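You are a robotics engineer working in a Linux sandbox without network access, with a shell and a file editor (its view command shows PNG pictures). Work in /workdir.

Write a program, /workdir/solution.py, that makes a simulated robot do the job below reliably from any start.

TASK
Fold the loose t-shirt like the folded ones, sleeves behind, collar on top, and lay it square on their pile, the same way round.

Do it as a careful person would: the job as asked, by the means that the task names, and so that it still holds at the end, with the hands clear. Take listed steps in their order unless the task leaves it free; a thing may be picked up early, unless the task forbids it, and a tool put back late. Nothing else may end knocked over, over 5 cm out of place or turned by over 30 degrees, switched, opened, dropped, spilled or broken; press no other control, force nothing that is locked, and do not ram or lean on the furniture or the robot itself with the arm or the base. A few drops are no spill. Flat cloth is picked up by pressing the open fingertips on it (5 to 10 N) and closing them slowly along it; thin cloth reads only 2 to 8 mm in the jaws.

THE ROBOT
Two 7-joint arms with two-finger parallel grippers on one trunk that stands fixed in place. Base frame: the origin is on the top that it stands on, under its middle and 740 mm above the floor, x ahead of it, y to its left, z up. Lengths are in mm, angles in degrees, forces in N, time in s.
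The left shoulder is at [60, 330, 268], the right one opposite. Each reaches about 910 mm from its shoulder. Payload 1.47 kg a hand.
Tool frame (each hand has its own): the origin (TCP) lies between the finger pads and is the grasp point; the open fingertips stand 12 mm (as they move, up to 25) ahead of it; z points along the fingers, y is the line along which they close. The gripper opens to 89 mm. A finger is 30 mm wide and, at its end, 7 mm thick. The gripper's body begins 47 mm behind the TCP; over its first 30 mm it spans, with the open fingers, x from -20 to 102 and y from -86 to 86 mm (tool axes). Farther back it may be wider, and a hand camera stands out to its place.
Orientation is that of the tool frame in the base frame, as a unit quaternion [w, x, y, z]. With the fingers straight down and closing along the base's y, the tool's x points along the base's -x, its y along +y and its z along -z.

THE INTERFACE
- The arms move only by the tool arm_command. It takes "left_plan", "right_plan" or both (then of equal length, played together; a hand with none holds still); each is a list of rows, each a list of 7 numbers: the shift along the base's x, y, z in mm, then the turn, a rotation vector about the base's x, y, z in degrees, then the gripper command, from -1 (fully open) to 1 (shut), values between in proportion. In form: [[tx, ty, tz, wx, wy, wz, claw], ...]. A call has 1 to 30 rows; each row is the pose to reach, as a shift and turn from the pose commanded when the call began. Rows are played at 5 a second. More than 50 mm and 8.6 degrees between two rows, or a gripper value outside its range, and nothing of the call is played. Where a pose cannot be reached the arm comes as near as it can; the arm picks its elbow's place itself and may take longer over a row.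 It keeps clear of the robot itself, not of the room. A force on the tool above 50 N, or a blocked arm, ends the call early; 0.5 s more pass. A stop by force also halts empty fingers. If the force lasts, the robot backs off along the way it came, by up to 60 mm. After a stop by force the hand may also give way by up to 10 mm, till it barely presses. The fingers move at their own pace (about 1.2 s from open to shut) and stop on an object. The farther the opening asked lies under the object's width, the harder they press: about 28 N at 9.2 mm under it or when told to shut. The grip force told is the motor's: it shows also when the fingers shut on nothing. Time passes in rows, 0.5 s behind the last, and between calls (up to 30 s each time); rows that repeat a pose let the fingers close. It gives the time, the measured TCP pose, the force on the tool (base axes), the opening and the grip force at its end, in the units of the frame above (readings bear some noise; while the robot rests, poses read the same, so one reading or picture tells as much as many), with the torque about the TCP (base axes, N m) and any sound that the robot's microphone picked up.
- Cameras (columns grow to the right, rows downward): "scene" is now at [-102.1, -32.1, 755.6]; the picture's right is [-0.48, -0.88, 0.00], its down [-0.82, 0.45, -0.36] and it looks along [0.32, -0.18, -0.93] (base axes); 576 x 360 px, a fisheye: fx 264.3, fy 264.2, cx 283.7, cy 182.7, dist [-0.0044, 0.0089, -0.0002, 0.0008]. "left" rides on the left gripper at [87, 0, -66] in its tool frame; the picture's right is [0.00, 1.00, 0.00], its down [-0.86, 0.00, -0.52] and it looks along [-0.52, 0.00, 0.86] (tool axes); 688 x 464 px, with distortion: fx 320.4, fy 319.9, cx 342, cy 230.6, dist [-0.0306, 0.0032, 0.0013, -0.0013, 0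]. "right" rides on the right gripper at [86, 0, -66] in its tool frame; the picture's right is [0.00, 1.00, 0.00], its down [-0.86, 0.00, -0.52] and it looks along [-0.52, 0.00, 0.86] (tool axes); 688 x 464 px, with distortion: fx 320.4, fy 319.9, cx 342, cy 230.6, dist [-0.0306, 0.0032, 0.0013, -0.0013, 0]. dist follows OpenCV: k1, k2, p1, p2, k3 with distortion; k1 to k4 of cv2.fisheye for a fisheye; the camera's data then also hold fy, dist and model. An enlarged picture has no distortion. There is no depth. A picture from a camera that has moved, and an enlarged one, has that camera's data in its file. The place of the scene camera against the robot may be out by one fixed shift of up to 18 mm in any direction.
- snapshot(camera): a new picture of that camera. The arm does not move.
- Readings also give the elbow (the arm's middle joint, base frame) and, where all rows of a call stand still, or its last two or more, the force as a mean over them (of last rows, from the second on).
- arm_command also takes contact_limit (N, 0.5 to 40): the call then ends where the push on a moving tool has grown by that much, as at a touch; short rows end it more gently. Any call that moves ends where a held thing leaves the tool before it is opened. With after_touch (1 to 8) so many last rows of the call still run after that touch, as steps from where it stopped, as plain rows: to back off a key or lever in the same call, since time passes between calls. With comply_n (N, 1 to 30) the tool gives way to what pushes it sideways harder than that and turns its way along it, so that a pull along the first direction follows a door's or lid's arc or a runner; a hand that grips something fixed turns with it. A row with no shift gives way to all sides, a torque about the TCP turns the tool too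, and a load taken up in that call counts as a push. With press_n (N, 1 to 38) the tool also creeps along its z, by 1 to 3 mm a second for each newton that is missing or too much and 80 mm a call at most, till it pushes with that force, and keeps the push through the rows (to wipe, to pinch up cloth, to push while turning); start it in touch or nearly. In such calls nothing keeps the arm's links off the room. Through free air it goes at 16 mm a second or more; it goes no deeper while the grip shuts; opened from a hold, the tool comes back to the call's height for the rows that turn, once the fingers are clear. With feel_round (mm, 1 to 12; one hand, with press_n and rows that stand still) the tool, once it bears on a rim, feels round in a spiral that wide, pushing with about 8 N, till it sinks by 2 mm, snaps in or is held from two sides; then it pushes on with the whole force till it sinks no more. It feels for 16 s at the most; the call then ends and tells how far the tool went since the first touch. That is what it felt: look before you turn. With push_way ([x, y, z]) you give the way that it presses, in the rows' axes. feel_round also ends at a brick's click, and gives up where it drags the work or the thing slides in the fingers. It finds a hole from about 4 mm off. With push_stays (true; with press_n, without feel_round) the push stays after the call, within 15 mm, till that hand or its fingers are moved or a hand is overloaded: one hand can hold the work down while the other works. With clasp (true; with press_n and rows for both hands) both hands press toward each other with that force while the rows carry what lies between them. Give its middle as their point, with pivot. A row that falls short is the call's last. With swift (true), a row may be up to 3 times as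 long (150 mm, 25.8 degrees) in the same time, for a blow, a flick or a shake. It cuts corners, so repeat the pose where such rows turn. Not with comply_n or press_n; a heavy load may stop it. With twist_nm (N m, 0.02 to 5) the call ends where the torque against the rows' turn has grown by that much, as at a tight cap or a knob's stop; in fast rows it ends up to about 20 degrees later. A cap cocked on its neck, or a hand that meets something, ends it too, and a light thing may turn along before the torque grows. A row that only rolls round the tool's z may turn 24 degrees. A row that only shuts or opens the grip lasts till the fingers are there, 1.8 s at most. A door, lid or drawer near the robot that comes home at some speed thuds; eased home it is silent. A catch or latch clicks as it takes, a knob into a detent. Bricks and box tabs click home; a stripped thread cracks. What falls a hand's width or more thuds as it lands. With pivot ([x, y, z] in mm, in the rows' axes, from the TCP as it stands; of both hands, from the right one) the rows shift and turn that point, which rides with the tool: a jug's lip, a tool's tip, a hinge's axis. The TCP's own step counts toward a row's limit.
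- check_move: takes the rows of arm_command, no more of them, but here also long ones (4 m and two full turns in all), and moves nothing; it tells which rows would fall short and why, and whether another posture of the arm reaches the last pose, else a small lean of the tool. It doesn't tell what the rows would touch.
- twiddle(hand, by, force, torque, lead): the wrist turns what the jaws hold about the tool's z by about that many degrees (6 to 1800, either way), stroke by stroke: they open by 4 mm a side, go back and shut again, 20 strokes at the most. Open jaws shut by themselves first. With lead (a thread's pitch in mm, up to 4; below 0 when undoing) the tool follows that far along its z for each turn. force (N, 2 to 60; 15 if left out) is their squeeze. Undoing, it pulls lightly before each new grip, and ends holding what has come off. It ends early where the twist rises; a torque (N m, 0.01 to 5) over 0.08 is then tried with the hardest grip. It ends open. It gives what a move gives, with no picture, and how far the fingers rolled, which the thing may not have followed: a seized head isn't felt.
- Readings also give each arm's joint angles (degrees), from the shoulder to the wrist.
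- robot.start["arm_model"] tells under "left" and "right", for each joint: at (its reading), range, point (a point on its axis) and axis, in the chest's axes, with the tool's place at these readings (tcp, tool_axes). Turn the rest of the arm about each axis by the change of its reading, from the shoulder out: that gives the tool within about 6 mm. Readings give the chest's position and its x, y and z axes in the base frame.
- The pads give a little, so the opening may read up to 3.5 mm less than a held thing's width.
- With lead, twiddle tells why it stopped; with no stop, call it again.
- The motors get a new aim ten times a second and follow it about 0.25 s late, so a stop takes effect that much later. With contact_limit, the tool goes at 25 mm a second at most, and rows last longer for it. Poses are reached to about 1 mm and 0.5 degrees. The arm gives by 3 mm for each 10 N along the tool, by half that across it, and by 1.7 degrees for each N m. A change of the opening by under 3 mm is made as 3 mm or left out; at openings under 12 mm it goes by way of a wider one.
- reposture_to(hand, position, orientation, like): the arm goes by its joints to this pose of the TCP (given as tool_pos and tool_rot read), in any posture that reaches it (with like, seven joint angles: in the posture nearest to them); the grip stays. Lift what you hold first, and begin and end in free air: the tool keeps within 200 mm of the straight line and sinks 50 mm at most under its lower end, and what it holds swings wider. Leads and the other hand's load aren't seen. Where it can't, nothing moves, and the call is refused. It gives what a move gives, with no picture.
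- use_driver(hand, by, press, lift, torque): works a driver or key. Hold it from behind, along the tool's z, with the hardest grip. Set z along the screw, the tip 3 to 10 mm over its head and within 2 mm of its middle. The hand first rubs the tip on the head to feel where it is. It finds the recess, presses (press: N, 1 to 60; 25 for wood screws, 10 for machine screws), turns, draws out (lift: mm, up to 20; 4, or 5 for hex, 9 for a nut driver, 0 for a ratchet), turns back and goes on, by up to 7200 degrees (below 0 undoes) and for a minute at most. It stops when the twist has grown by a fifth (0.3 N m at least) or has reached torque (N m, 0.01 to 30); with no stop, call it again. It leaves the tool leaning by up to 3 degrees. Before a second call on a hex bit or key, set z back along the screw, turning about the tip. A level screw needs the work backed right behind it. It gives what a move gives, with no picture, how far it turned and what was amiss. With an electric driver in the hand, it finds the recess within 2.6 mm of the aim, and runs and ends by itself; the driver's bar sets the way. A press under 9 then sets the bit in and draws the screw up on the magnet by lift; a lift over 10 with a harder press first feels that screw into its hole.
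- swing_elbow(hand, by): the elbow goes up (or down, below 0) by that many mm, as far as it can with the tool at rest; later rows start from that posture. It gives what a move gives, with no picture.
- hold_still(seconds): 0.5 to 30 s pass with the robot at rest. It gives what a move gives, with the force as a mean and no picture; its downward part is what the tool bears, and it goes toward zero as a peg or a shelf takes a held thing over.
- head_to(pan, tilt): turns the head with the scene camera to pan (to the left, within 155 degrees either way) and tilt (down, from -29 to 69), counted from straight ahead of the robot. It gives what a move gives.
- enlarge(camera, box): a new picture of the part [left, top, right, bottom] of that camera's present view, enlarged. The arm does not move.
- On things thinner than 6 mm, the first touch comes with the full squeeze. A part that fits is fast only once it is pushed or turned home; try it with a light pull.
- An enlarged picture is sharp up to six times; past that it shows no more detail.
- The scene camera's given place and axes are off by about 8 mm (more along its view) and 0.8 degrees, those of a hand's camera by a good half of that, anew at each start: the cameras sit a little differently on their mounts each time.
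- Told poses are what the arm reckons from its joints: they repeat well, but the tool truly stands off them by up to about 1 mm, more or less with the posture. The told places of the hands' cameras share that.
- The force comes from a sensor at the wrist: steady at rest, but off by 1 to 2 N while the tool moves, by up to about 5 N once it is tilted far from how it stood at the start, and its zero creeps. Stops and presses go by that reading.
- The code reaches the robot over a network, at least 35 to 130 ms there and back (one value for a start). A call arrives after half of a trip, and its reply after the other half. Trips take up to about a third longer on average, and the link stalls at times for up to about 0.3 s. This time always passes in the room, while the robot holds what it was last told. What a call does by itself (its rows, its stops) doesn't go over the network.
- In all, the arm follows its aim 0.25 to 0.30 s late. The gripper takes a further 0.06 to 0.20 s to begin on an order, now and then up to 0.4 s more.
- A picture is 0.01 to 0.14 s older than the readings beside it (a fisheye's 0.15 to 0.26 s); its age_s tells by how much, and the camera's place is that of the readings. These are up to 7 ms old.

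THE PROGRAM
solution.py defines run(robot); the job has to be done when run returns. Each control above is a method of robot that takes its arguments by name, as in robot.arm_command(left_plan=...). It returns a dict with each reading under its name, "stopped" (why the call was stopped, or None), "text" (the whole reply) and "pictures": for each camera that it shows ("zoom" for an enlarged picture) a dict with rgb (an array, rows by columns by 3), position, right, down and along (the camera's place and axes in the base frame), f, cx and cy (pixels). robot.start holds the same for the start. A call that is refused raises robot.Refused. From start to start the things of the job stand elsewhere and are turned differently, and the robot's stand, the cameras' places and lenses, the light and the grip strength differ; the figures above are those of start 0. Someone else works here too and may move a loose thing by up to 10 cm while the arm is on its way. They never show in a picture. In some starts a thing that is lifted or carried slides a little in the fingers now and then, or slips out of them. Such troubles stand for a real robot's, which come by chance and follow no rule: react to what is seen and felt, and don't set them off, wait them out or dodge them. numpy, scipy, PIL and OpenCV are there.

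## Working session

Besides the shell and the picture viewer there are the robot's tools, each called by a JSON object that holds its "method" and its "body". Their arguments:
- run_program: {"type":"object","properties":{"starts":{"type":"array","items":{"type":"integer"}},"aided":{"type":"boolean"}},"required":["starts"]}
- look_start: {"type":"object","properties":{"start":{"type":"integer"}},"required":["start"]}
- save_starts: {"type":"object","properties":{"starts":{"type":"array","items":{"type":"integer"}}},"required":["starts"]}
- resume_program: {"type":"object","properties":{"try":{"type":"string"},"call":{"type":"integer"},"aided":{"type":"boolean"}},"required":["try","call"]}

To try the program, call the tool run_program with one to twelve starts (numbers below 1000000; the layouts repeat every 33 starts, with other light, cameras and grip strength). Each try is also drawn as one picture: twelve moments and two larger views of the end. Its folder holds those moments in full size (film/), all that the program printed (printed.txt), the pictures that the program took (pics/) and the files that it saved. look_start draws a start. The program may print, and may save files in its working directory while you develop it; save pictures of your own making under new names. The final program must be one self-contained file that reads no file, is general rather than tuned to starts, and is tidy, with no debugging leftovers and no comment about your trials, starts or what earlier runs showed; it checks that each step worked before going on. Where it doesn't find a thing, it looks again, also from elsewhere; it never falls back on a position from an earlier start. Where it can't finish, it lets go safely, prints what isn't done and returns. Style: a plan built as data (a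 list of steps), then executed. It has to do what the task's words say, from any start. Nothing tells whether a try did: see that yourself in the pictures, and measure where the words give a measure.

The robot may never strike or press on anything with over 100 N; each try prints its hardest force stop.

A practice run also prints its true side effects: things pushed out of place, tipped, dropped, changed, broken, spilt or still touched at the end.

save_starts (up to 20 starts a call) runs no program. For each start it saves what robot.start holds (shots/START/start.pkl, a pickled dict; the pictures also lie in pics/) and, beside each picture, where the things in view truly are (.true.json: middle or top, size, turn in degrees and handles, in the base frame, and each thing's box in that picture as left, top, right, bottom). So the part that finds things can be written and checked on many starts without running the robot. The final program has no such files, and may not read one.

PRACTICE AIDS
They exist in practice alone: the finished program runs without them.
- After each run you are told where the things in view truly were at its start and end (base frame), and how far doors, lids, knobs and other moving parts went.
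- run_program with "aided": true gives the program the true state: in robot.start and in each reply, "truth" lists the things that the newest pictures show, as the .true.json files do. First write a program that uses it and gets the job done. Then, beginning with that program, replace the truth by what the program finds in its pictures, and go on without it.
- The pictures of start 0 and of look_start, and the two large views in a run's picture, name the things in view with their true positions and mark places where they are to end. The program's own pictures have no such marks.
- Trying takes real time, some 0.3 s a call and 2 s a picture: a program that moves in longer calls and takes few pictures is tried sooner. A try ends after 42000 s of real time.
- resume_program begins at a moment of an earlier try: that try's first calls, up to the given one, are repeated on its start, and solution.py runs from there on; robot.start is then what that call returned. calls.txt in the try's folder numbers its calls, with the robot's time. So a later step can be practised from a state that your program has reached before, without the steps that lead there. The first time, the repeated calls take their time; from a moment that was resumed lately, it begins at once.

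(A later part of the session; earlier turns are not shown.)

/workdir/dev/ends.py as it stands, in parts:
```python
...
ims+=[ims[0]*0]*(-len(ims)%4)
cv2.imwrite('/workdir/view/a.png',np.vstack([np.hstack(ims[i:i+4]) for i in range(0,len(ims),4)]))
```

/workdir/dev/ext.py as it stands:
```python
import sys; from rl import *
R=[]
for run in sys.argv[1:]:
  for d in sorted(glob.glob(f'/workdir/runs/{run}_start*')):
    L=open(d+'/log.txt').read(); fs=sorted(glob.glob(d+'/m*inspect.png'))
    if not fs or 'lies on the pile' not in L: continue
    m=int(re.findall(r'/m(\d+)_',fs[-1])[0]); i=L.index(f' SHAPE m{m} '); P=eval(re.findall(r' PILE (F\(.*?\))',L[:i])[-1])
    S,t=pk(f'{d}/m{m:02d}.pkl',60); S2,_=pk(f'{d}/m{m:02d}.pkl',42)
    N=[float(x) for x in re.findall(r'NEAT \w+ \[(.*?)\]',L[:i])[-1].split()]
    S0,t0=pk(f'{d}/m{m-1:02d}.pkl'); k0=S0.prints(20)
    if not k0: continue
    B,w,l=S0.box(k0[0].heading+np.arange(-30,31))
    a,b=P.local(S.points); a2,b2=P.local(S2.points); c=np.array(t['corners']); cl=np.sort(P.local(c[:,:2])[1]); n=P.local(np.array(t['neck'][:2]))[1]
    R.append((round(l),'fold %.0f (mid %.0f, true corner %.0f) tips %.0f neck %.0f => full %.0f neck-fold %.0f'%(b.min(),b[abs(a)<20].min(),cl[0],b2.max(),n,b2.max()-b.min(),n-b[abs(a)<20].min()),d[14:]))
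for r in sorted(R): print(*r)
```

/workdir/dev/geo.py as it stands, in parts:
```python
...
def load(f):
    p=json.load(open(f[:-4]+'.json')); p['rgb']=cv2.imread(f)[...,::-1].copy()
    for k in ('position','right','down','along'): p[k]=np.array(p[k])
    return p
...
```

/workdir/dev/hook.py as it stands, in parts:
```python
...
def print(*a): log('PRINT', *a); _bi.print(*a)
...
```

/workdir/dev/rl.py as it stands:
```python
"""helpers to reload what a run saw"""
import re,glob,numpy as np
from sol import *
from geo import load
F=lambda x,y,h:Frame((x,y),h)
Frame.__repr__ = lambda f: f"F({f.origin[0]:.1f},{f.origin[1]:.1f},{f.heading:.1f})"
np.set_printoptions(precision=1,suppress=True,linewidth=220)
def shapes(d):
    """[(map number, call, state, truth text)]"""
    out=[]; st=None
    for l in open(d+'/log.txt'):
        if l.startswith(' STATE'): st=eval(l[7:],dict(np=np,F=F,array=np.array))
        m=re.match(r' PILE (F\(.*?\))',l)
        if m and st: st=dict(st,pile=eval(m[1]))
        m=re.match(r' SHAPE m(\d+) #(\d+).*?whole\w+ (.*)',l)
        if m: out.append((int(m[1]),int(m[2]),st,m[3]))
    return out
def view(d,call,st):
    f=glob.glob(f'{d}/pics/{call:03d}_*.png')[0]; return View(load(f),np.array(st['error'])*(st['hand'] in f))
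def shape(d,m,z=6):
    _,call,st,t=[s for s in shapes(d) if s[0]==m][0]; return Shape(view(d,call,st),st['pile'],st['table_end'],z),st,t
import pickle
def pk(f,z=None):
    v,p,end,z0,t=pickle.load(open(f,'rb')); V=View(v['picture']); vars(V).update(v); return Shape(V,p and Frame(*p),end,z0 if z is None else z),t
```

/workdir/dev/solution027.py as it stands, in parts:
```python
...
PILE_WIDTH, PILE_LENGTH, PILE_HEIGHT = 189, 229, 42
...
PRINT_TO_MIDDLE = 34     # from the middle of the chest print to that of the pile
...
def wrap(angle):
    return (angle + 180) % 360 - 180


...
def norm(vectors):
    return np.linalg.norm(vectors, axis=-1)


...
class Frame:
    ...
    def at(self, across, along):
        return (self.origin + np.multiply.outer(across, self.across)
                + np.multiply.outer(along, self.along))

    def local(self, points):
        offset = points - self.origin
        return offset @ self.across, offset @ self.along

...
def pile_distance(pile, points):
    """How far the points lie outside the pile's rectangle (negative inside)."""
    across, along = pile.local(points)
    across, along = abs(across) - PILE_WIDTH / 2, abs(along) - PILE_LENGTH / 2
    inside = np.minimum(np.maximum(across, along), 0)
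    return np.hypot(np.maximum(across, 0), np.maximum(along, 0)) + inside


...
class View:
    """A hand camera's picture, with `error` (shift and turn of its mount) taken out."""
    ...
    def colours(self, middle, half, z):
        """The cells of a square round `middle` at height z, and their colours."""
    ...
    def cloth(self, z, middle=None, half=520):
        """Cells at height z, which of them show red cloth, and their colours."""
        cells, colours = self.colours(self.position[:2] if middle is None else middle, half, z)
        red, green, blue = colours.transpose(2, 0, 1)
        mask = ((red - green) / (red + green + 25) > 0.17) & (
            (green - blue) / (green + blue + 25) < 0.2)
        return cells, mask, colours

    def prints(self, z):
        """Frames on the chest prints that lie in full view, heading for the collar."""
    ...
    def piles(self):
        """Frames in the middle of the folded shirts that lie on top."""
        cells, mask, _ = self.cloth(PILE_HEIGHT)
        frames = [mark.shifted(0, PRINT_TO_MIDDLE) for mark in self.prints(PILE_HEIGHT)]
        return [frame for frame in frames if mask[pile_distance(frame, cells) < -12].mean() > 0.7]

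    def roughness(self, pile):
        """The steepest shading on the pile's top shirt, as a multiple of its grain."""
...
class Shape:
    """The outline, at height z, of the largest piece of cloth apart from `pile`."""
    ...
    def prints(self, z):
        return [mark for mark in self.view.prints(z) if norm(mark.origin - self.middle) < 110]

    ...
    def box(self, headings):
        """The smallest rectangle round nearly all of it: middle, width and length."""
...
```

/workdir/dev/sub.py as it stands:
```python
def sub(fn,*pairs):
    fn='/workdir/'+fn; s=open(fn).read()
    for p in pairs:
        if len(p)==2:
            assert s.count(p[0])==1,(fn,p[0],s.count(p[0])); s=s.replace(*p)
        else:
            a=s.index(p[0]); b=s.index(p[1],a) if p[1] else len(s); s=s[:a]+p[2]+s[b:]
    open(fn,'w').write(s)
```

```bash
cd /workdir/dev; sed -i '/N=\[float/d' ext.py; python3 ext.py 021 022 023 026; grep -h -E "pull \+ " ../runs/021_start99/solution.py
```

```text
211 fold -124 (mid -123, true corner -119) tips 113 neck 95 => full 236 neck-fold 219 021_start117
214 fold -127 (mid -127, true corner -114) tips 111 neck 95 => full 239 neck-fold 223 021_start120
219 fold -108 (mid -106, true corner -105) tips 134 neck 120 => full 242 neck-fold 227 026_start224
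223 fold -128 (mid -128, true corner -121) tips 123 neck 104 => full 251 neck-fold 232 021_start107
224 fold -123 (mid -122, true corner -114) tips 120 neck 105 => full 243 neck-fold 227 021_start129
226 fold -121 (mid -119, true corner -114) tips 119 neck 103 => full 240 neck-fold 222 021_start112
229 fold -116 (mid -116, true corner -108) tips 126 neck 118 => full 243 neck-fold 233 026_start225
229 fold -128 (mid -126, true corner -120) tips 123 neck 101 => full 251 neck-fold 227 021_start106
230 fold -123 (mid -121, true corner -116) tips 124 neck 108 => full 247 neck-fold 229 021_start102
231 fold -115 (mid -114, true corner -111) tips 125 neck 120 => full 240 neck-fold 234 022_start149
232 fold -121 (mid -120, true corner -114) tips 128 neck 120 => full 249 neck-fold 239 026_start213
232 fold -127 (mid -126, true corner -118) tips 128 neck 107 => full 255 neck-fold 233 021_start122
234 fold -123 (mid -119, true corner -116) tips 125 neck 115 => full 248 neck-fold 233 026_start202
236 fold -118 (mid -117, true corner -113) tips 128 neck 116 => full 246 neck-fold 233 026_start229
236 fold -120 (mid -118, true corner -110) tips 135 neck 119 => full 254 neck-fold 237 026_start226
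236 fold -120 (mid -119, true corner -112) tips 130 neck 118 => full 250 neck-fold 238 023_start176
236 fold -123 (mid -121, true corner -112) tips 123 neck 114 => full 246 neck-fold 235 023_start184
236 fold -124 (mid -124, true corner -117) tips 129 neck 120 => full 253 neck-fold 244 023_start167
236 fold -125 (mid -123, true corner -115) tips 128 neck 118 => full 253 neck-fold 241 026_start199
236 fold -125 (mid -125, true corner -113) tips 132 neck 117 => full 257 neck-fold 242 023_start187
237 fold -123 (mid -122, true corner -114) tips 123 neck 116 => full 246 neck-fold 239 021_start128
238 fold -117 (mid -115, true corner -108) tips 126 neck 119 => full 242 neck-fold 234 022_start143
238 fold -131 (mid -129, true corner -125) tips 130 neck 111 => full 262 neck-fold 240 022_start137
239 fold -120 (mid -118, true corner -115) tips 127 neck 116 => full 247 neck-fold 234 026_start222
239 fold -124 (mid -124, true corner -118) tips 127 neck 119 => full 251 neck-fold 243 022_start152
241 fold -124 (mid -123, true corner -119) tips 128 neck 117 => full 252 neck-fold 240 023_start185
241 fold -126 (mid -123, true corner -118) tips 128 neck 118 => full 253 neck-fold 241 023_start179
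242 fold -123 (mid -120, true corner -115) tips 132 neck 121 => full 254 neck-fold 241 026_start207
242 fold -123 (mid -122, true corner -120) tips 129 neck 117 => full 252 neck-fold 238 021_start104
242 fold -124 (mid -123, true corner -118) tips 130 neck 111 => full 254 neck-fold 234 023_start181
242 fold -131 (mid -130, true corner -121) tips 123 neck 110 => full 254 neck-fold 239 023_start175
244 fold -127 (mid -126, true corner -118) tips 132 neck 118 => full 259 neck-fold 244 026_start230
245 fold -133 (mid -133, true corner -127) tips 129 neck 114 => full 262 neck-fold 247 023_start170
246 fold -124 (mid -120, true corner -118) tips 129 neck 120 => full 253 neck-fold 240 021_start105
246 fold -129 (mid -127, true corner -123) tips 133 neck 118 => full 262 neck-fold 245 026_start203
249 fold -119 (mid -119, true corner -113) tips 132 neck 120 => full 251 neck-fold 239 021_start99
        path.arc(body.at(out, pull + TUNE["land"]), TUNE["hz"], TUNE["arc"], 12, -stoop * body.along)
```

```bash
cd /workdir/dev; grep -h -E "^TUNE|^VAR" -A3 ../runs/021_start99/solution.py | cut -c1-400; cat hf.py; python3 hf.py 021 022 023 026 | cut -c1-170
```

```text
TUNE=dict(slack=32,arc=130,grip=32,across=78,hgap=50,apart=3,land=15,hz=22,away=25,wipe=1,cacross=76,capart=2,cwipe=0,inset=14,gap=56,recline=20,slip=15,stop=18,drop=20,
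          leans=((0,20),(0,0),(0,-20),(25,20),(45,20),(25,0),(45,0)))


--
VAR={5:{},8:_D,21:_L,23:{**_D,**_L},3:{},6:_D,13:_L,29:{**_D,**_L},30:{},0:_D,18:_L,7:{}}
import sys; from rl import *
its=[]
for run in sys.argv[1:]:
  for d in sorted(glob.glob(f'/workdir/runs/{run}_start*')):
    L=open(d+'/log.txt').read()
    for m in re.finditer(r' plan \S+ fold_half cost (.*?)\n(.*?) SHAPE m(\d+).*?\n(.*?)\n',L,re.S):
        if 'FAULT' in m[2]: continue
        g=[re.findall(r' g([\d.]+)',l) for l in m[2].split('\n')]; g=[x for x in g if len(x)==2 and float(x[0])<16]
        end=re.findall(r"'table_end': np.\w+\(([\d.]+)",L)[0]; ml=[int(x) for x in re.findall(r'k\[(\d+)',m[1])]
        print(run,d.split('start')[1],'m'+m[3],'end',end,ml,re.findall(r'pc[\d.]+',m[1]),g[:1],m[4]); its.append(f"{run}_{d.split('start')[1]}:{m[3]}")
print(' '.join(x+(' /' if i%7==6 else '') for i,x in enumerate(its)).rstrip('/'),file=open('its.txt','w'))
021 102 m7 end 504 [472, 471] ['pc0.0', 'pc0.0'] [['6.0', '3.6']]  STATE {'hand': 'left', 'error': [-1.46, 6.89, -6.17, 0.05, 0.05, 0.02], 'table_end': np.int64(504), 'wa
021 104 m7 end 614 [490, 499] ['pc3.0', 'pc3.0'] [['5.5', '3.2']]  STATE {'hand': 'right', 'error': [-4.29, 1.74, -6.91, -0.21, -0.18, 0.15], 'table_end': np.int64(614), 
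021 105 m7 end 504 [468, 466] ['pc0.0', 'pc0.0'] [['7.6', '6.8']]  STATE {'hand': 'left', 'error': [1.18, -1.05, -12.91, 0.2, 0.18, -0.12], 'table_end': np.int64(504), 'w
021 106 m7 end 594 [474, 479] ['pc3.0', 'pc3.0'] [['7.2', '4.4']]  plan _run_code fold_half cost 10.3 l:pc3.0,swnan,k[492, 82, 131, 93, 0, -4] r:pc3.0,swnan,k[500, -74, 1
021 107 m9 end 612 [477, 487] ['pc3.0', 'pc3.0'] [['7.1', '4.3']]  STATE {'hand': 'right', 'error': [2.46, -1.81, -12.46, 0.07, 0.32, 0.02], 'table_end': np.int64(612), '
021 112 m7 end 454 [443, 450] ['pc0.0', 'pc1.9'] [['6.5', '4.3']]  STATE {'hand': 'left', 'error': [0.28, 0.38, -9.05, -0.27, 0.09, -0.03], 'table_end': np.int64(454), 'w
021 117 m7 end 504 [466, 470] ['pc0.0', 'pc0.0'] [['4.4', '6.4']]  STATE {'hand': 'left', 'error': [-0.01, -2.13, -6.26, 0.01, 0.17, 0.1], 'table_end': np.int64(504), 'wa
021 120 m9 end 612 [475, 487] ['pc3.0', 'pc3.0'] [['7.3', '2.0']]  STATE {'hand': 'right', 'error': [1.1, 0.82, -8.36, 0.43, 0.3, -0.21], 'table_end': np.int64(612), 'wal
021 122 m7 end 620 [486, 493] ['pc2.0', 'pc2.0'] [['6.7', '4.8']]  STATE {'hand': 'right', 'error': [-2.83, 1.28, -1.02, -0.37, 0.09, -0.02], 'table_end': np.int64(620), 
021 128 m7 end 454 [436, 441] ['pc0.0', 'pc0.0'] [['6.8', '6.8']]  STATE {'hand': 'left', 'error': [-1.85, 1.55, -8.7, -0.35, 0.09, 0.29], 'table_end': np.int64(454), 'wa
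021 129 m9 end 504 [455, 463] ['pc0.0', 'pc0.0'] [['5.9', '4.1']]  STATE {'hand': 'left', 'error': [-0.64, -0.52, -12.24, -0.03, 0.27, 0.05], 'table_end': np.int64(504), 
021 99 m7 end 454 [432, 430] ['pc0.0', 'pc0.0'] [['6.1', '6.1']]  STATE {'hand': 'left', 'error': [0.44, -0.49, -0.09, 0.31, 0.21, 0.01], 'table_end': np.int64(454), 'wal
022 137 m7 end 614 [486, 491] ['pc2.0', 'pc2.0'] [['6.1', '6.1']]  NEAT True [-6.5  1.9  4.9  7.9 -1. ] 1
022 143 m17 end 456 [438, 447] ['pc0.0', 'pc0.0'] [['6.5', '6.8']]  NEAT True [-13.3   0.7  -2.7  -5.5   1. ] 1
022 144 m10 end 454 [434, 435] ['pc0.0', 'pc0.0'] [['6.5', '5.6']]  NEAT True [ 3.6  0.7 -0.8 -8.6 -7. ] 1
022 144 m19 end 454 [423, 421] ['pc0.0', 'pc0.0'] [['6.5', '6.8']]  NEAT False [-15.4 -18.6  -2.3  -8.6   4. ] 1.1600000000000001
022 149 m7 end 504 [460, 461] ['pc0.0', 'pc0.0'] [['7.2', '6.8']]  NEAT True [-5.4  1.4 -5.3 -5.1  0. ] 1
022 149 m18 end 504 [465, 466] ['pc0.0', 'pc0.0'] [['7.6', '4.0']]  NEAT True [ -5.8  -5.5   2.1 -12.8  -4. ] 1.08
022 151 m8 end 506 [462, 463] ['pc0.0', 'pc0.0'] [['6.7', '3.7']]  NEAT True [ -6.6 -10.6  -7.7   0.5   1. ] 1
022 152 m7 end 502 [453, 454] ['pc0.0', 'pc0.0'] [['7.1', '6.4']]  NEAT True [-3.4  6.2 -2.5 -2.  -1. ] 1
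022 152 m26 end 502 [446, 449] ['pc0.0', 'pc0.0'] [['7.6', '6.0']]  NEAT True [-4.6  1.6 -2.3 -4.5  1. ] 1
022 154 m7 end 642 [486, 496] ['pc2.0', 'pc2.0'] [['6.1', '8.4']]  NEAT True [-12.4  -1.5   5.    6.8   2. ] 1
023 167 m11 end 506 [463, 455] ['pc1.9', 'pc0.0'] [['6.4', '6.1']]  NEAT False [ 13.3 -12.4  14.8 -27.    5. ] 1.08
023 167 m21 end 506 [467, 472] ['pc0.0', 'pc0.0'] [['7.2', '4.9']]  NEAT True [-6.1 -0.6 -1.4 -7.8 -2. ] 1.08
023 170 m7 end 640 [481, 490] ['pc2.0', 'pc2.0'] [['7.3', '5.9']]  NEAT True [-12.8   3.3   2.3   6.5   0. ] 1
023 174 m10 end 456 [438, 439] ['pc0.0', 'pc0.0'] [['6.5', '5.7']]  NEAT True [-3.3 -3.7  0.9  6.5 -3. ] 1
023 175 m21 end 642 [494, 493] ['pc2.0', 'pc2.0'] [['6.3', '7.8']]  NEAT True [ 7.4  6.1 -6.5  8.9  3. ] 1
023 176 m23 end 454 [437, 437] ['pc0.0', 'pc0.0'] [['4.7', '6.8']]  NEAT True [-12.   -1.2   1.1  -8.4   1. ] 1
023 177 m7 end 454 [435, 433] ['pc0.0', 'pc0.0'] [['6.3', '5.6']]  NEAT True [-7.1  2.1  3.3 -3.8  0. ] 1
023 177 m21 end 454 [439, 434] ['pc0.0', 'pc0.0'] [['6.3', '4.9']]  NEAT False [ -3.9   6.5 -19.7  -4.5   0. ] 1.08
023 179 m13 end 504 [450, 465] ['pc0.0', 'pc0.0'] [['6.8', '6.0']]  NEAT True [-10.5   3.5  -3.7  -4.8   2. ] 1
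023 181 m15 end 506 [481, 485] ['pc0.0', 'pc0.0'] [['6.1', '6.7']]  NEAT False [ 0.5 -0.  15.1  6.5 -1. ] 1.08
023 181 m24 end 506 [470, 467] ['pc0.0', 'pc1.9'] [['6.1', '5.7']]  NEAT True [-10.    5.1   2.9  -0.5   2. ] 1.08
023 182 m7 end 506 [463, 470] ['pc0.0', 'pc0.0'] [['6.8', '4.3']]  NEAT True [-9.1 -1.3 -0.3 -4.1  4. ] 1
023 182 m22 end 506 [471, 475] ['pc0.0', 'pc0.0'] [['7.3', '5.7']]  NEAT False [-10.6 -11.3   7.3 -21.5  -1. ] 1.08
023 184 m7 end 508 [461, 467] ['pc0.0', 'pc0.0'] [['6.8', '6.0']]  NEAT True [-1.5 -0.4 -6.6 -6.8 -1. ] 1
023 184 m18 end 508 [461, 464] ['pc0.0', 'pc0.0'] [['6.4', '5.2']]  NEAT True [-4.2 -0.5 -8.5  5.2 -2. ] 1
023 185 m7 end 504 [460, 462] ['pc0.0', 'pc0.0'] [['6.5', '6.5']]  NEAT True [-4.2  1.   0.9 -3.9 -1. ] 1
023 185 m24 end 504 [471, 472] ['pc0.0', 'pc0.0'] [['4.9', '4.9']]  NEAT True [-11.3   3.8   4.   -1.1   3. ] 1
023 187 m9 end 616 [481, 487] ['pc2.0', 'pc2.0'] [['6.8', '4.8']]  NEAT True [-9.2 -0.   4.2  9.  -3. ] 1
023 187 m28 end 616 [498, 499] ['pc2.0', 'pc2.0'] [['7.6', '4.4']]  NEAT True [-8.  -0.2  0.3  6.3 -2. ] 1
026 199 m7 end 506 [459, 460] ['pc0.0', 'pc0.0'] [['7.6', '7.6']]  NEAT True [-12.9  -1.1   5.3 -11.2  -2. ] 1
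026 202 m7 end 504 [462, 462] ['pc0.0', 'pc0.0'] [['5.6', '5.2']]  NEAT True [-4.9 -2.5 -0.5 -2.9 -5. ] 1
026 203 m7 end 616 [486, 488] ['pc2.0', 'pc2.0'] [['6.0', '4.4']]  NEAT True [-9.5 -9.5 -4.  -1.7  4. ] 1
026 203 m23 end 616 [482, 488] ['pc2.0', 'pc2.0'] [['7.3', '6.0']]  NEAT True [-15.3   8.9  -7.    4.2   3. ] 1.08
026 207 m8 end 456 [430, 427] ['pc0.0', 'pc0.0'] [['6.7', '5.5']]  NEAT True [-12.8  -1.1  -1.2   1.8   0. ] 1
026 207 m20 end 456 [444, 446] ['pc0.0', 'pc0.0'] [['6.7', '4.3']]  NEAT True [-7.5  4.9 -0.1 -1.4  6. ] 1.08
026 213 m7 end 456 [436, 435] ['pc0.0', 'pc0.0'] [['6.4', '4.5']]  NEAT True [ -2.1  -5.6  -8.9 -12.1  -1. ] 1
026 222 m7 end 504 [460, 459] ['pc0.0', 'pc0.0'] [['6.5', '7.7']]  NEAT True [-17.    1.9  -0.3  -5.7   2. ] 1
026 224 m7 end 504 [465, 467] ['pc0.0', 'pc0.0'] [['6.0', '7.2']]  NEAT True [-10.  -17.8  -1.2 -14.3   0. ] 1
026 225 m7 end 456 [435, 441] ['pc0.0', 'pc0.0'] [['6.4', '4.8']]  NEAT True [-11.3  -7.7  -1.2  -4.9   3. ] 1
026 226 m8 end 504 [452, 450] ['pc0.0', 'pc0.0'] [['8.5', '6.8']]  NEAT False [ 31.8 -19.8 -14.2 -10.5   0. ] 1.08
026 226 m23 end 504 [469, 472] ['pc0.0', 'pc0.0'] [['7.2', '6.8']]  NEAT True [ 8.3 -0.8  3.5  3.2 -9. ] 1.08
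026 228 m7 end 504 [460, 460] ['pc0.0', 'pc0.0'] [['7.7', '6.1']]  NEAT True [ -9.9   0.8   6.  -11.6  -3. ] 1
026 228 m18 end 504 [464, 462] ['pc0.0', 'pc0.0'] [['7.2', '5.6']]  NEAT True [-17.5   4.7   2.4  -6.5  -1. ] 1
026 229 m7 end 504 [451, 453] ['pc0.0', 'pc0.0'] [['6.4', '6.0']]  NEAT True [-8.7 -0.7 -0.7 -6.  -2. ] 1
026 230 m7 end 504 [462, 464] ['pc0.0', 'pc0.0'] [['6.0', '6.0']]  NEAT True [-8.1  6.6 -7.4 -1.1  4. ] 1
```

```bash
cd /workdir/dev; cat > useq.py <<'E'
"""useq.py run width ncols starts[:first[:last]]: rectified hand pictures of unhooked runs"""
import sys; from rl import *; import sol
run,w,n=sys.argv[1],int(sys.argv[2]),int(sys.argv[3]); rows=[]
for it in sys.argv[4:]:
    s,a,b=(it.split(':')+['',''])[:3]; ims=[]
    for f in sorted(glob.glob(f'/workdir/runs/{run}_start{s}/pics/*.png'),key=lambda f:int(f.split('/')[-1].split('_')[0])):
        no=int(f.split('/')[-1].split('_')[0])
        if not int(a or 1)<=no<=int(b or 9999): continue
        V=View(load(f)); low=V.position[2]<500; half=200 if low else 300; mid=V.position[:2] if low else np.array([310.,0])
        sol.CELL=2*half/w; c,col=V.colours(mid,half,50 if low else 8); sol.CELL=2
        im=np.clip(col*200/max(np.percentile(col,85),30),0,255).astype(np.uint8)[::-1,::-1,::-1][:w,:w].copy(); lab=f'{s} {no}'
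        cv2.putText(im,lab,(2,12),0,.4,(0,0,0),3); cv2.putText(im,lab,(2,12),0,.4,(0,255,255),1); ims.append(im)
    for i in range(0,len(ims),n): rows.append(np.hstack((ims[i:i+n]+[ims[0]*0]*n)[:n]))
cv2.imwrite('/workdir/view/a.png',np.vstack(rows))
E
python3 useq.py 027 190 10 261:28 231:28
```

```text
(no output)
```

View /workdir/view/a.png

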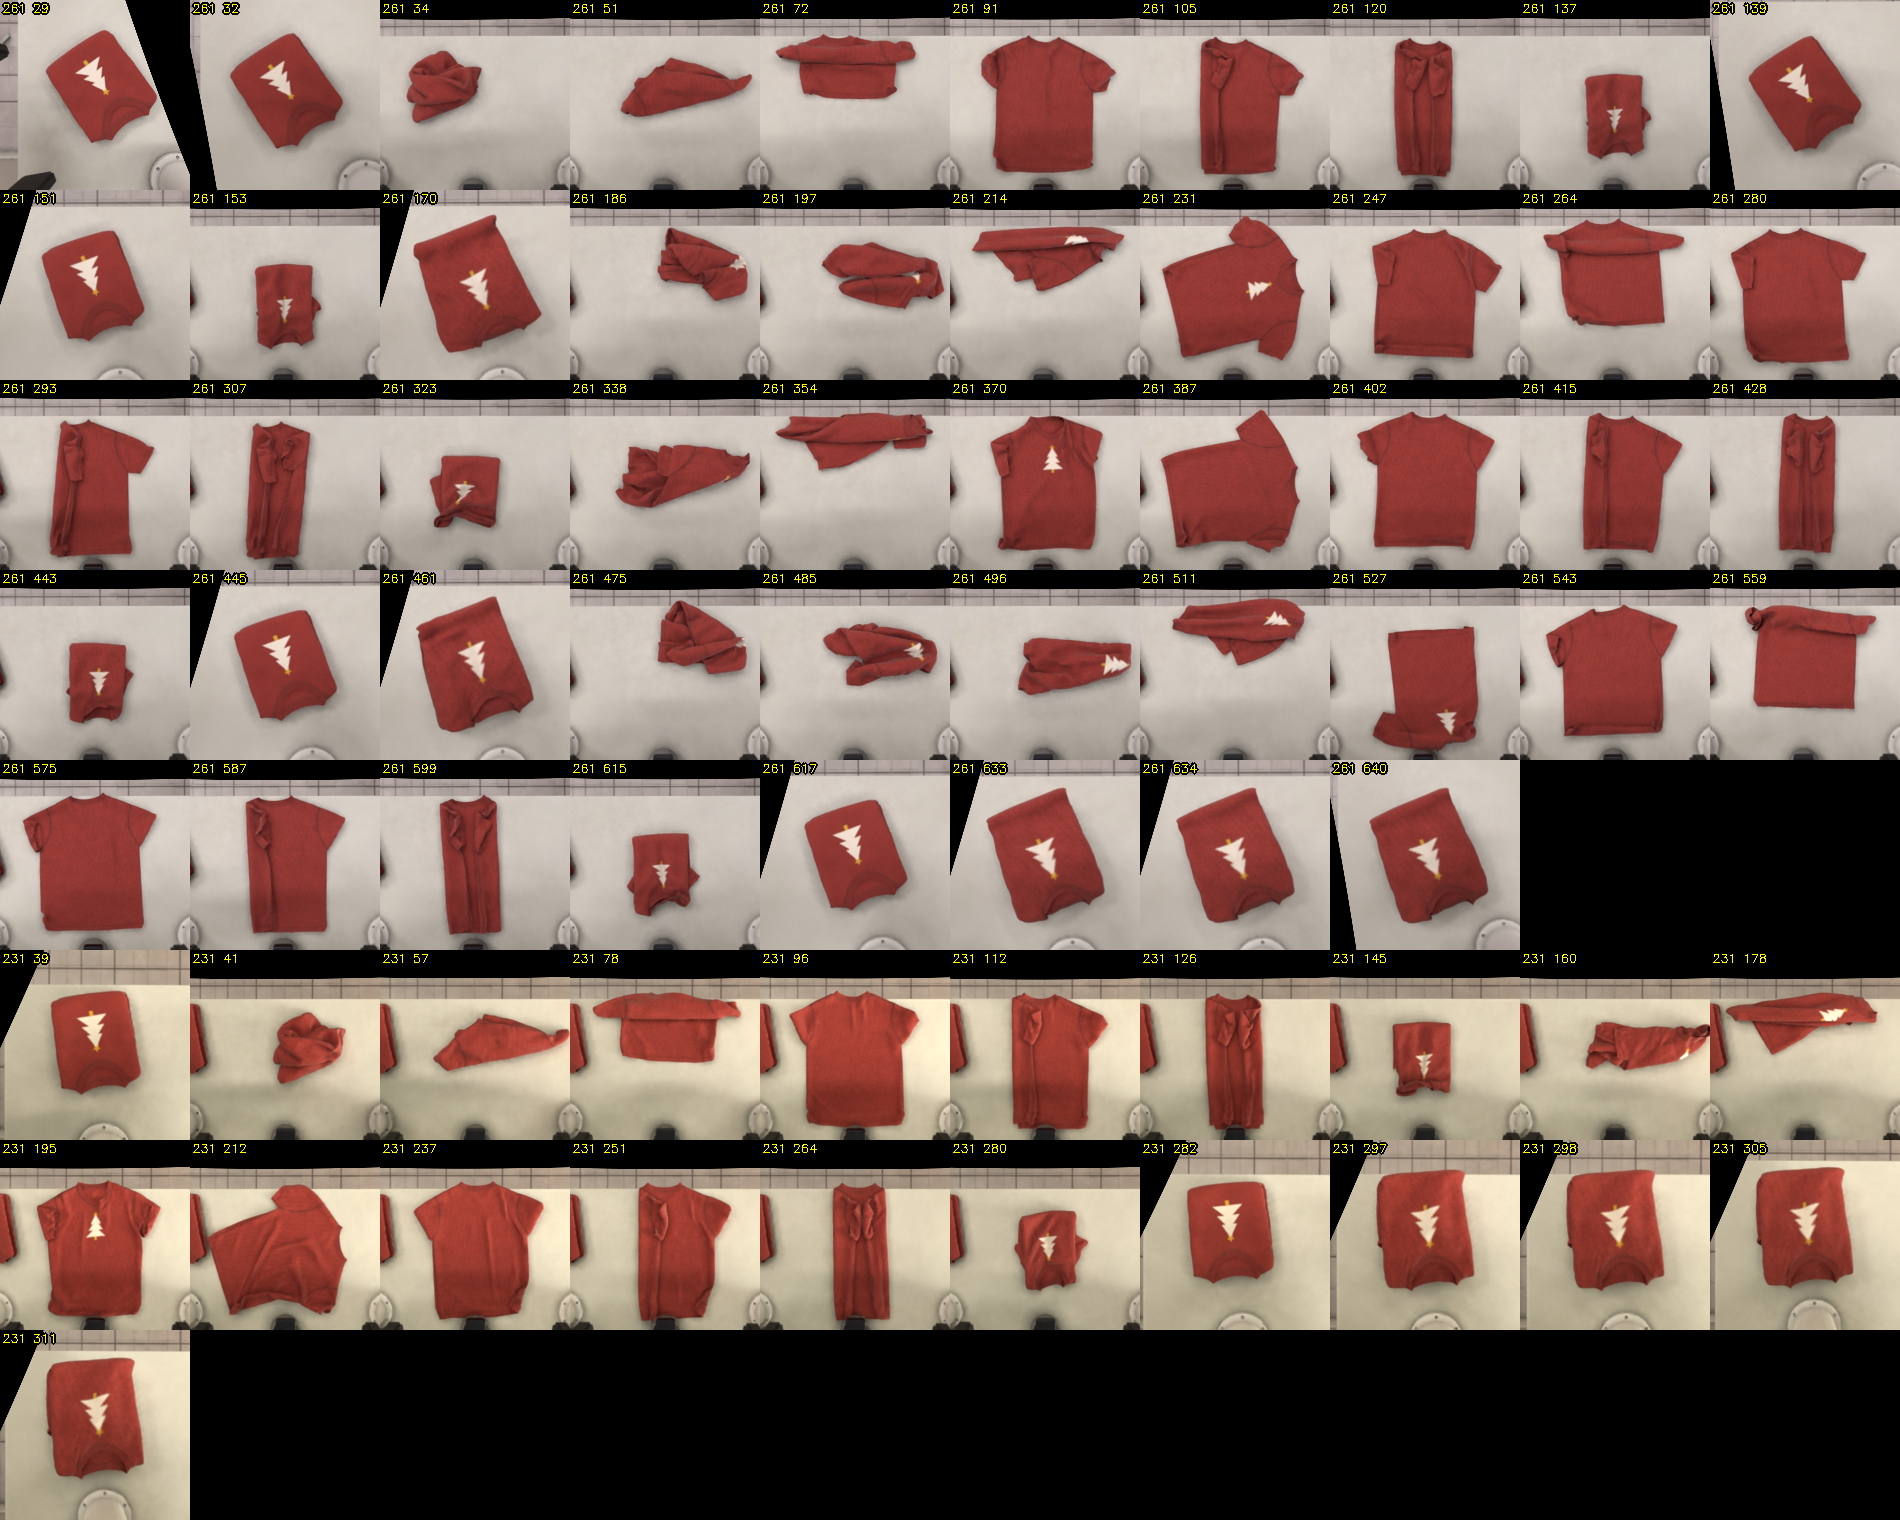

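```bash
cd /workdir/dev; cat > uin.py <<'E'
"""uin.py runs: each inspected stack of unhooked runs against the pile as last measured"""
import sys; from rl import *; import sol
def err(d,fs):
    class A: pass
    views=[View(load(f)) for f in fs[:12]]; hand=fs[-1].split('_')[-1]
    S=[]
    for f,v in zip(fs,views):
        if not f.endswith(hand): continue
        for p in v.piles()[:1]:
            k=p.at(0,-PRINT_TO_MIDDLE)
            if not S or norm(k-S[0][2])<25: S.append((v.picture,([*k,PILE_HEIGHT]-v.position)@v.axes,k))
    mark=S[0][2]
    def misfit(u):
        parts=[u[:3]/4,u[3:6]/.35,(u[6:]-mark)/10]
        for p,r,_ in S:
            v=View(p,u[:6]); r=v.axes@r; parts.append((v.position+r*(PILE_HEIGHT-v.position[2])/r[2])[:2]-u[6:])
        return np.concatenate(parts)
    return least_squares(misfit,np.r_[np.zeros(6),mark],loss='soft_l1').x[:6]
ims=[]
for run in sys.argv[1:]:
  for d in sorted(glob.glob(f'/workdir/runs/{run}_start*')):
    no=lambda f:int(f.split('/')[-1].split('_')[0]); fs=[f for f in sorted(glob.glob(d+'/pics/*.png'),key=no) if no(f) and 'scene' not in f]; e=err(d,fs); P=None; pk_=None
    for f in fs[7:]:
        V=View(load(f),e)
        if V.position[2]>500:
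            try: S=Shape(V,P,640,15)
            except Trouble: continue
            k=S.prints(20); pk_=None
            if k and len(S.points)*4<56000: B,w,l=S.box(k[0].heading+np.arange(-30,31)); pk_='%.0fx%.0f c%.0f'%(w,l,l/2-B.local(k[0].origin)[1]-120)
            continue
        p=V.piles(); S=Shape(V,None,700,50); k=S.prints(58)
        if not k: continue
        B,w,l=S.box(k[0].heading+np.arange(-30,31))
        if p and B.local(k[0].origin)[1]<-24 and l<228: P=p[0]; continue
        if not pk_: continue
        a,b=P.local(S.points); sa,_=B.local(S.points); fl=[b[(a*s>40)].min() for s in (1,-1)]
        S6,S4=Shape(V,None,700,60),Shape(V,None,700,42)
        print(d[14:].replace('start',''),no(f),'pile %.0f'%P.heading,'packet',pk_,'| box %.0fx%.0f turn %.0f full %.0f'%(w,l,wrap(B.heading-P.heading),P.local(S4.points)[1].max()-P.local(S6.points)[1].min()),'dist %.0f ptp %.0f out %.0f'%(pile_distance(P,S.points).max(),np.ptp(sa)-189,abs(sa).max()-w/2),'LRCF',np.round([a.max()-94.5,-a.min()-94.5,b.max()-114.5,-fl[0]-114.5,-fl[1]-114.5]).astype(int).tolist(),'print',np.round([*P.local(k[0].origin),wrap(k[0].heading-P.heading)]).astype(int).tolist(),'r%.1f'%V.roughness(P)); pk_=None
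E
python3 uin.py 027
```

```text
Traceback (most recent call last):
  File "/workdir/dev/uin.py", line 36, in <module>
    a,b=P.local(S.points); sa,_=B.local(S.points); fl=[b[(a*s>40)].min() for s in (1,-1)]
                                                       ~~~~~~~~~~~~~~~^^
ValueError: zero-size array to reduction operation minimum which has no identity
```

```bash
cd /workdir/dev; python3 - <<'E'
from sub import sub
sub('dev/uin.py',("if p and B.local(k[0].origin)[1]<-24 and l<228: P=p[0]; continue","if p and l<226: P=p[0]; continue"))
E
python3 uin.py 027
```

```text
Traceback (most recent call last):
  File "/workdir/dev/uin.py", line 36, in <module>
    a,b=P.local(S.points); sa,_=B.local(S.points); fl=[b[(a*s>40)].min() for s in (1,-1)]
                                                       ~~~~~~~~~~~~~~~^^
ValueError: zero-size array to reduction operation minimum which has no identity
```

```bash
cd /workdir/dev; python3 - <<'E'
from sub import sub
sub('dev/uin.py',("""        if not k: continue
        B,w,l=S.box(k[0].heading+np.arange(-30,31))
        if p and l<226: P=p[0]; continue""","""        if not k: continue
        B,w,l=S.box(k[0].heading+np.arange(-30,31))
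        if p and B.local(k[0].origin)[1]<-15: P=p[0]; continue"""))
E
python3 uin.py 027
```

```text
Traceback (most recent call last):
  File "/workdir/dev/uin.py", line 36, in <module>
    a,b=P.local(S.points); sa,_=B.local(S.points); fl=[b[(a*s>40)].min() for s in (1,-1)]
                                                       ~~~~~~~~~~~~~~~^^
ValueError: zero-size array to reduction operation minimum which has no identity
```

```bash
cd /workdir/dev; python3 - <<'E'
from rl import *
no=lambda f:int(f.split('/')[-1].split('_')[0])
for f in sorted(glob.glob('/workdir/runs/027_start231/pics/*.png'),key=no):
    if 'scene' in f: continue
    V=View(load(f))
    if V.position[2]<500 or no(f)<30:
        try: S=Shape(V,None,700,50); k=S.prints(58)
        except Trouble: k=None
        print(f[-14:],V.position,V.piles(),k,k and S.box(k[0].heading+np.arange(-30,31)))
E
```

```text
s/000_left.png [396.9  85.4 416.4] [] [] []
/000_right.png [ 256.6 -188.   420.5] [] [] []
s/004_left.png [298.8 199.7 560.5] [F(278.0,331.8,-166.7)] [F(311.0,335.3,-166.9)] (F(284.8,329.6,-168.9), np.float64(172.57663084802186), np.float64(200.05517145941928))
s/006_left.png [469.3  79.4 560.9] [F(283.7,327.8,-166.6)] [F(321.3,328.0,-166.3)] (F(300.5,322.8,-170.3), np.float64(177.6971996709422), np.float64(197.41561916589686))
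s/009_left.png [345.  471.  520.8] [F(277.7,339.6,-167.0)] [F(311.7,351.2,-167.0)] (F(287.2,345.3,-167.0), np.float64(167.57660021861636), np.float64(202.52897938105843))
s/011_left.png [353.  251.7 300.5] [F(277.3,331.9,-167.4)] [F(312.8,333.8,-166.9)] (F(289.5,330.2,-169.9), np.float64(165.85159331890947), np.float64(188.02768780670544))
s/014_left.png [286.1 313.3 330.6] [F(276.2,337.2,-166.9)] [F(307.9,343.2,-166.8)] (F(282.2,338.7,-168.8), np.float64(163.7962204989407), np.float64(192.1331216640697))
s/016_left.png [407.2 363.1 520.5] [F(279.0,342.9,-167.1)] [F(315.4,351.0,-166.7)] (F(290.8,346.0,-167.7), np.float64(167.92429793706384), np.float64(203.80769509957028))
s/019_left.png [408.4 323.4 520.2] [F(273.6,337.1,-166.8)] [F(310.2,344.2,-167.4)] (F(284.9,338.7,-168.4), np.float64(169.23796834710257), np.float64(204.58108713564533))
s/021_left.png [284.8 363.7 330.2] [F(270.8,340.0,-166.9)] [F(302.5,348.5,-166.6)] (F(276.5,343.3,-169.6), np.float64(162.4289589672371), np.float64(192.590236268646))
s/024_left.png [277.8 332.3 440.2] [F(271.0,335.9,-167.3)] [F(303.3,343.1,-166.9)] (F(276.8,337.5,-167.9), np.float64(166.50171041564917), np.float64(197.1566843398114))
s/026_left.png [274.2 339.6 440.3] [F(271.8,335.8,-166.8)] [F(303.6,343.4,-166.7)] (F(277.2,337.7,-167.7), np.float64(166.58453997844802), np.float64(197.45473884476456))
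s/039_left.png [314.6 353.7 440.7] [F(316.4,350.5,-170.6)] [F(348.7,355.9,-170.6)] (F(322.1,352.5,-171.6), np.float64(166.28332225618553), np.float64(197.19801415438175))
s/282_left.png [314.3 349.9 440.8] [F(242.2,14.3,-176.9), F(316.9,359.0,-174.0)] [F(349.1,362.0,-174.0)] (F(322.3,358.9,180.0), np.float64(168.80320121750447), np.float64(195.88281274692423))
s/297_left.png [313.7 358.1 440.5] [F(304.4,346.5,-169.8)] [F(336.9,352.7,-170.1)] (F(326.5,359.4,-174.1), np.float64(186.0675855571749), np.float64(235.15432691768956))
s/298_left.png [313.7 358.1 440.5] [F(304.4,346.5,-169.8)] [F(336.8,352.6,-169.8)] (F(326.5,359.4,-173.8), np.float64(186.0983653677817), np.float64(235.0750080552236))
s/305_left.png [281.1 354.2 440.3] [F(277.6,344.4,-170.5)] [F(309.8,350.1,-169.9)] (F(299.2,356.8,-173.9), np.float64(185.91599024859633), np.float64(235.24520460674157))
s/311_left.png [281.7 354.7 440.7] [F(277.0,343.7,-169.9)] [F(309.1,349.8,-170.1)] (F(298.3,356.6,-174.1), np.float64(186.2224926829591), np.float64(235.22081782055992))
```

```bash
cd /workdir/dev; python3 - <<'E'
from rl import *; import sol
no=lambda f:int(f.split('/')[-1].split('_')[0]); ims=[]
for s in (199,202,213,222):
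    d=f'/workdir/runs/026_start{s}'; L=open(d+'/log.txt').read(); i=L.index(' PILE '); line=L[i:].split('\n')[0]; P=eval(re.findall(r'F\(.*?\)',line)[0])
    e=np.array(eval(re.findall(r"'error': (\[.*?\])",L[i:])[0])); n=int(re.findall(r'#(\d+)',L[i:])[0])
    fs=[f for f in sorted(glob.glob(d+'/pics/*.png'),key=no) if no(f) and abs(load(f)['position'][2]-440)<5]
    V=View(load(fs[0]),e); print(s,line)
    for z in (21,31,42):
        S=Shape(V,None,700,z)
        c,m,_=V.cloth(z,P.origin,170); pts=c[m&(pile_distance(P,c)<15)]; S.points=pts; S.middle=pts.mean(0); a,b=P.local(pts); B,w,l=S.box(P.heading+np.arange(-10,11))
        print('  z',z,'across %.0f %.0f along %.0f %.0f neck %.0f box %.0f x %.0f'%(a.min(),a.max(),b.min(),b.max(),b[abs(a)<5].max(),w,l))
    sol.CELL=0.6; c,col=V.colours(P.origin,200,31); sol.CELL=2
    im=np.clip(col*215/max(np.percentile(col,85),30),0,255).astype(np.uint8)[::-1,::-1,::-1].copy(); n=len(im)
    im=cv2.warpAffine(im,cv2.getRotationMatrix2D((n/2,n/2),-P.heading,1),(n,n)); cv2.rectangle(im,(int(n/2-94.5/.6),int(n/2-114.5/.6)),(int(n/2+94.5/.6),int(n/2+114.5/.6)),(0,255,0),1)
    ims.append(im[n//2-230:n//2+230,n//2-200:n//2+200])
cv2.imwrite('/workdir/view/a.png',np.hstack(ims))
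E
cat /workdir/shots/1/pics/*scene*.true.json | head -c 1800
```

```text
199  PILE F(321.0,388.1,170.5) err [ 1.9 -0.4] 0.5
  z 21 across -96 92 along -116 113 neck 102 box 185 x 219
  z 31 across -93 90 along -114 110 neck 99 box 180 x 214
  z 42 across -91 88 along -111 107 neck 97 box 176 x 208
202  PILE F(279.4,406.4,175.7) err [ 2.5 -0.6] 0.7
  z 21 across -95 92 along -116 113 neck 101 box 184 x 219
  z 31 across -93 90 along -114 109 neck 99 box 180 x 214
  z 42 across -91 88 along -111 107 neck 96 box 175 x 208
213  PILE F(170.7,522.0,-161.5) err [ 1.5 -1.3] 0.5
  z 21 across -96 92 along -116 113 neck 101 box 185 x 219
  z 31 across -93 90 along -114 109 neck 99 box 180 x 214
  z 42 across -91 88 along -111 107 neck 96 box 176 x 208
222  PILE F(299.2,339.1,158.6) err [2.1 0. ] 0.6
  z 21 across -95 92 along -116 112 neck 101 box 184 x 218
  z 31 across -93 90 along -113 110 neck 98 box 180 x 213
  z 42 across -90 88 along -110 107 neck 96 box 175 x 207
{"time_s": 0.0, "things": [{"name": "embroidered red t-shirt", "centre": [230.0, 82.0, 26.0], "corners": [[307.0, 147.0, 31.0], [150.0, 191.0, 7.0], [176.0, -19.0, 8.0], [333.0, 26.0, 5.0]], "top_z": 73.0, "own_corners": [[214.0, 92.0, 1.0], [236.0, 29.0, 1.0], [251.0, -10.0, 5.0], [179.0, 167.0, 1.0]], "lies_open": 0.23, "neck": [209.0, -31.0, 1.0], "box": [173, 260, 261, 336]}, {"name": "folded red t-shirt", "centre": [321.0, 390.0, 31.0], "size": [189.0, 229.0, 21.0], "yaw": 80.0, "tilt": 0, "foot_top_z": [21.0, 42.0], "box": [93, 250, 155, 322]}, {"name": "folded red t-shirt", "centre": [323.0, 390.0, 10.0], "size": [189.0, 229.0, 21.0], "yaw": 77.0, "tilt": 0, "foot_top_z": [-2.0, 22.0], "box": [122, 255, 160, 324]}]}
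```

View /workdir/view/a.png

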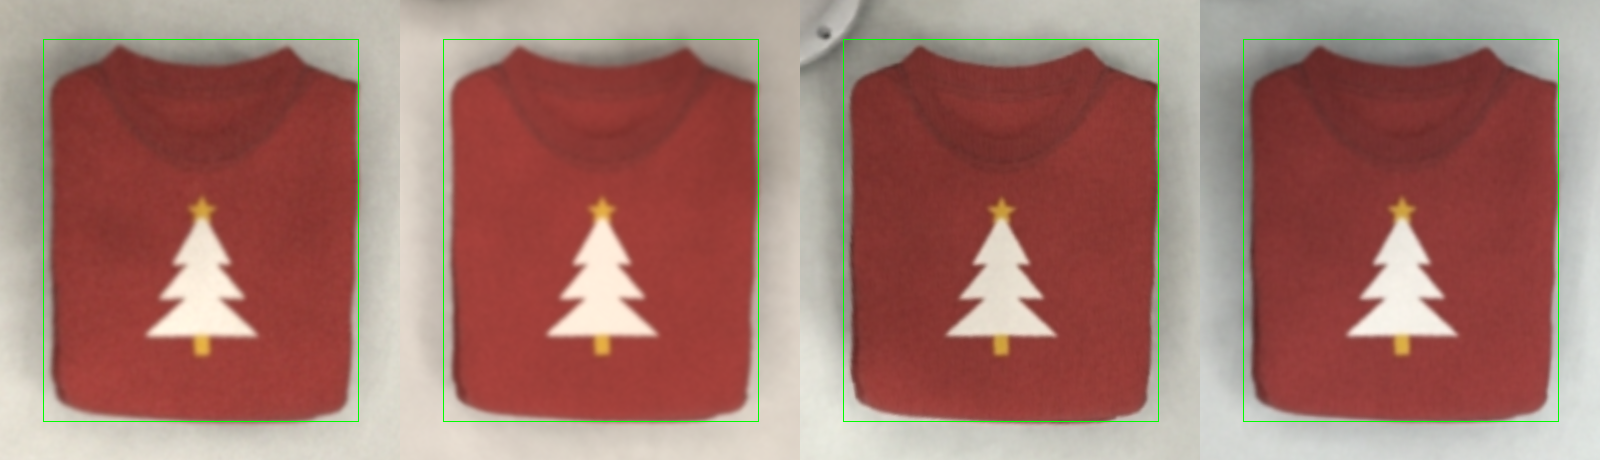

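```bash
cd /workdir/dev; grep -h -E "^_[DL]=" ../runs/021_start99/solution.py; grep -A16 "^def folding_half" ../runs/021_start99/solution.py; for r in 018 019 020; do f=$(ls -d ../runs/${r}_start*|head -1); grep -h -E "^TUNE|^VAR" -A1 $f/solution.py | cut -c1-500; done; python3 - <<'E'
from sub import sub
sub('dev/uin.py',("if p and B.local(k[0].origin)[1]<-15: P=p[0]; continue","p=[q for q in p if norm(q.origin-S.middle)<60]\n        if p and l<204 and w<173: P=p[0]; continue"))
E
python3 uin.py 027; python3 zoom.py 021 1.2 117:7 120:9 112:7 122:7 128:7 107:9 / 117:8 120:11 112:9 122:10 128:8 107:11
```

```text
_D=dict(grip=40,hgap=66); _L=dict(arc=95)
def folding_half(body, length, pull, cost):
    """Folds the shoulders down to the hem, after drawing the shirt along by `pull`."""
    grip = length - TUNE["grip"]
    options = {hand: [] for hand in SIDE}
    for (hand, side), skew, stoop in product(SIDE.items(), (0, 15), (0, 15)):
        outward = body.heading + side * (90 - skew)
        path = pinch_path(body.at(side * TUNE["across"], grip), outward, -4 * direction(outward),
                          surface=1, gap=TUNE["hgap"], cost=cost + skew / 8 + stoop / 5)
        out = side * (TUNE["across"] + TUNE["apart"])
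        path.to(body.at(out, grip + pull), 25, pace=25)
        path.arc(body.at(out, pull + TUNE["land"]), TUNE["hz"], TUNE["arc"], 12, -stoop * body.along)
        options[hand].append(path.release(-TUNE["away"] * body.along, TUNE["wipe"]))
    return options


def sliding(way, surface):
    """For each hand: sets the spread fingertips on the first frame and leads it along `way`."""
TUNE=dict(sleeve=27,hem=10,grip=32,across=78,hgap=50,apart=3,land=26,hz=22,away=25,wipe=1,cacross=76,capart=1,cwipe=0,inset=14,gap=56,recline=20,slip=15,stop=18,drop=20,press=7,
          leans=((0,20),(0,0),(0,-20),(25,20),(45,20),(25,0),(45,0)),spinf=4,spingap=89,spinat=0)
TUNE=dict(sleeve=27,hem=10,grip=32,across=78,hgap=50,apart=3,land=26,hz=22,away=25,wipe=1,cacross=76,capart=1,cwipe=0,inset=14,gap=56,recline=20,slip=15,stop=18,drop=20,press=7,
          leans=((0,20),(0,0),(0,-20),(25,20),(45,20),(25,0),(45,0)),spinf=4,spingap=89,spinat=0)
TUNE=dict(sleeve=(170,335,27),grip=32,across=78,hgap=50,apart=3,land=15,hz=22,away=25,wipe=1,cacross=76,capart=2,cwipe=0,inset=14,gap=56,recline=20,slip=15,stop=18,drop=20,
          leans=((0,20),(0,0),(0,-20),(25,20),(45,20),(25,0),(45,0)),bx=(315,345),back=14)Traceback (most recent call last):
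  File "/workdir/dev/uin.py", line 37, in <module>
    a,b=P.local(S.points); sa,_=B.local(S.points); fl=[b[(a*s>40)].min() for s in (1,-1)]
                                                       ~~~~~~~~~~~~~~~^^
    return umr_minimum(a, axis, None, out, keepdims, initial, where)
ValueError: zero-size array to reduction operation minimum which has no identity
```

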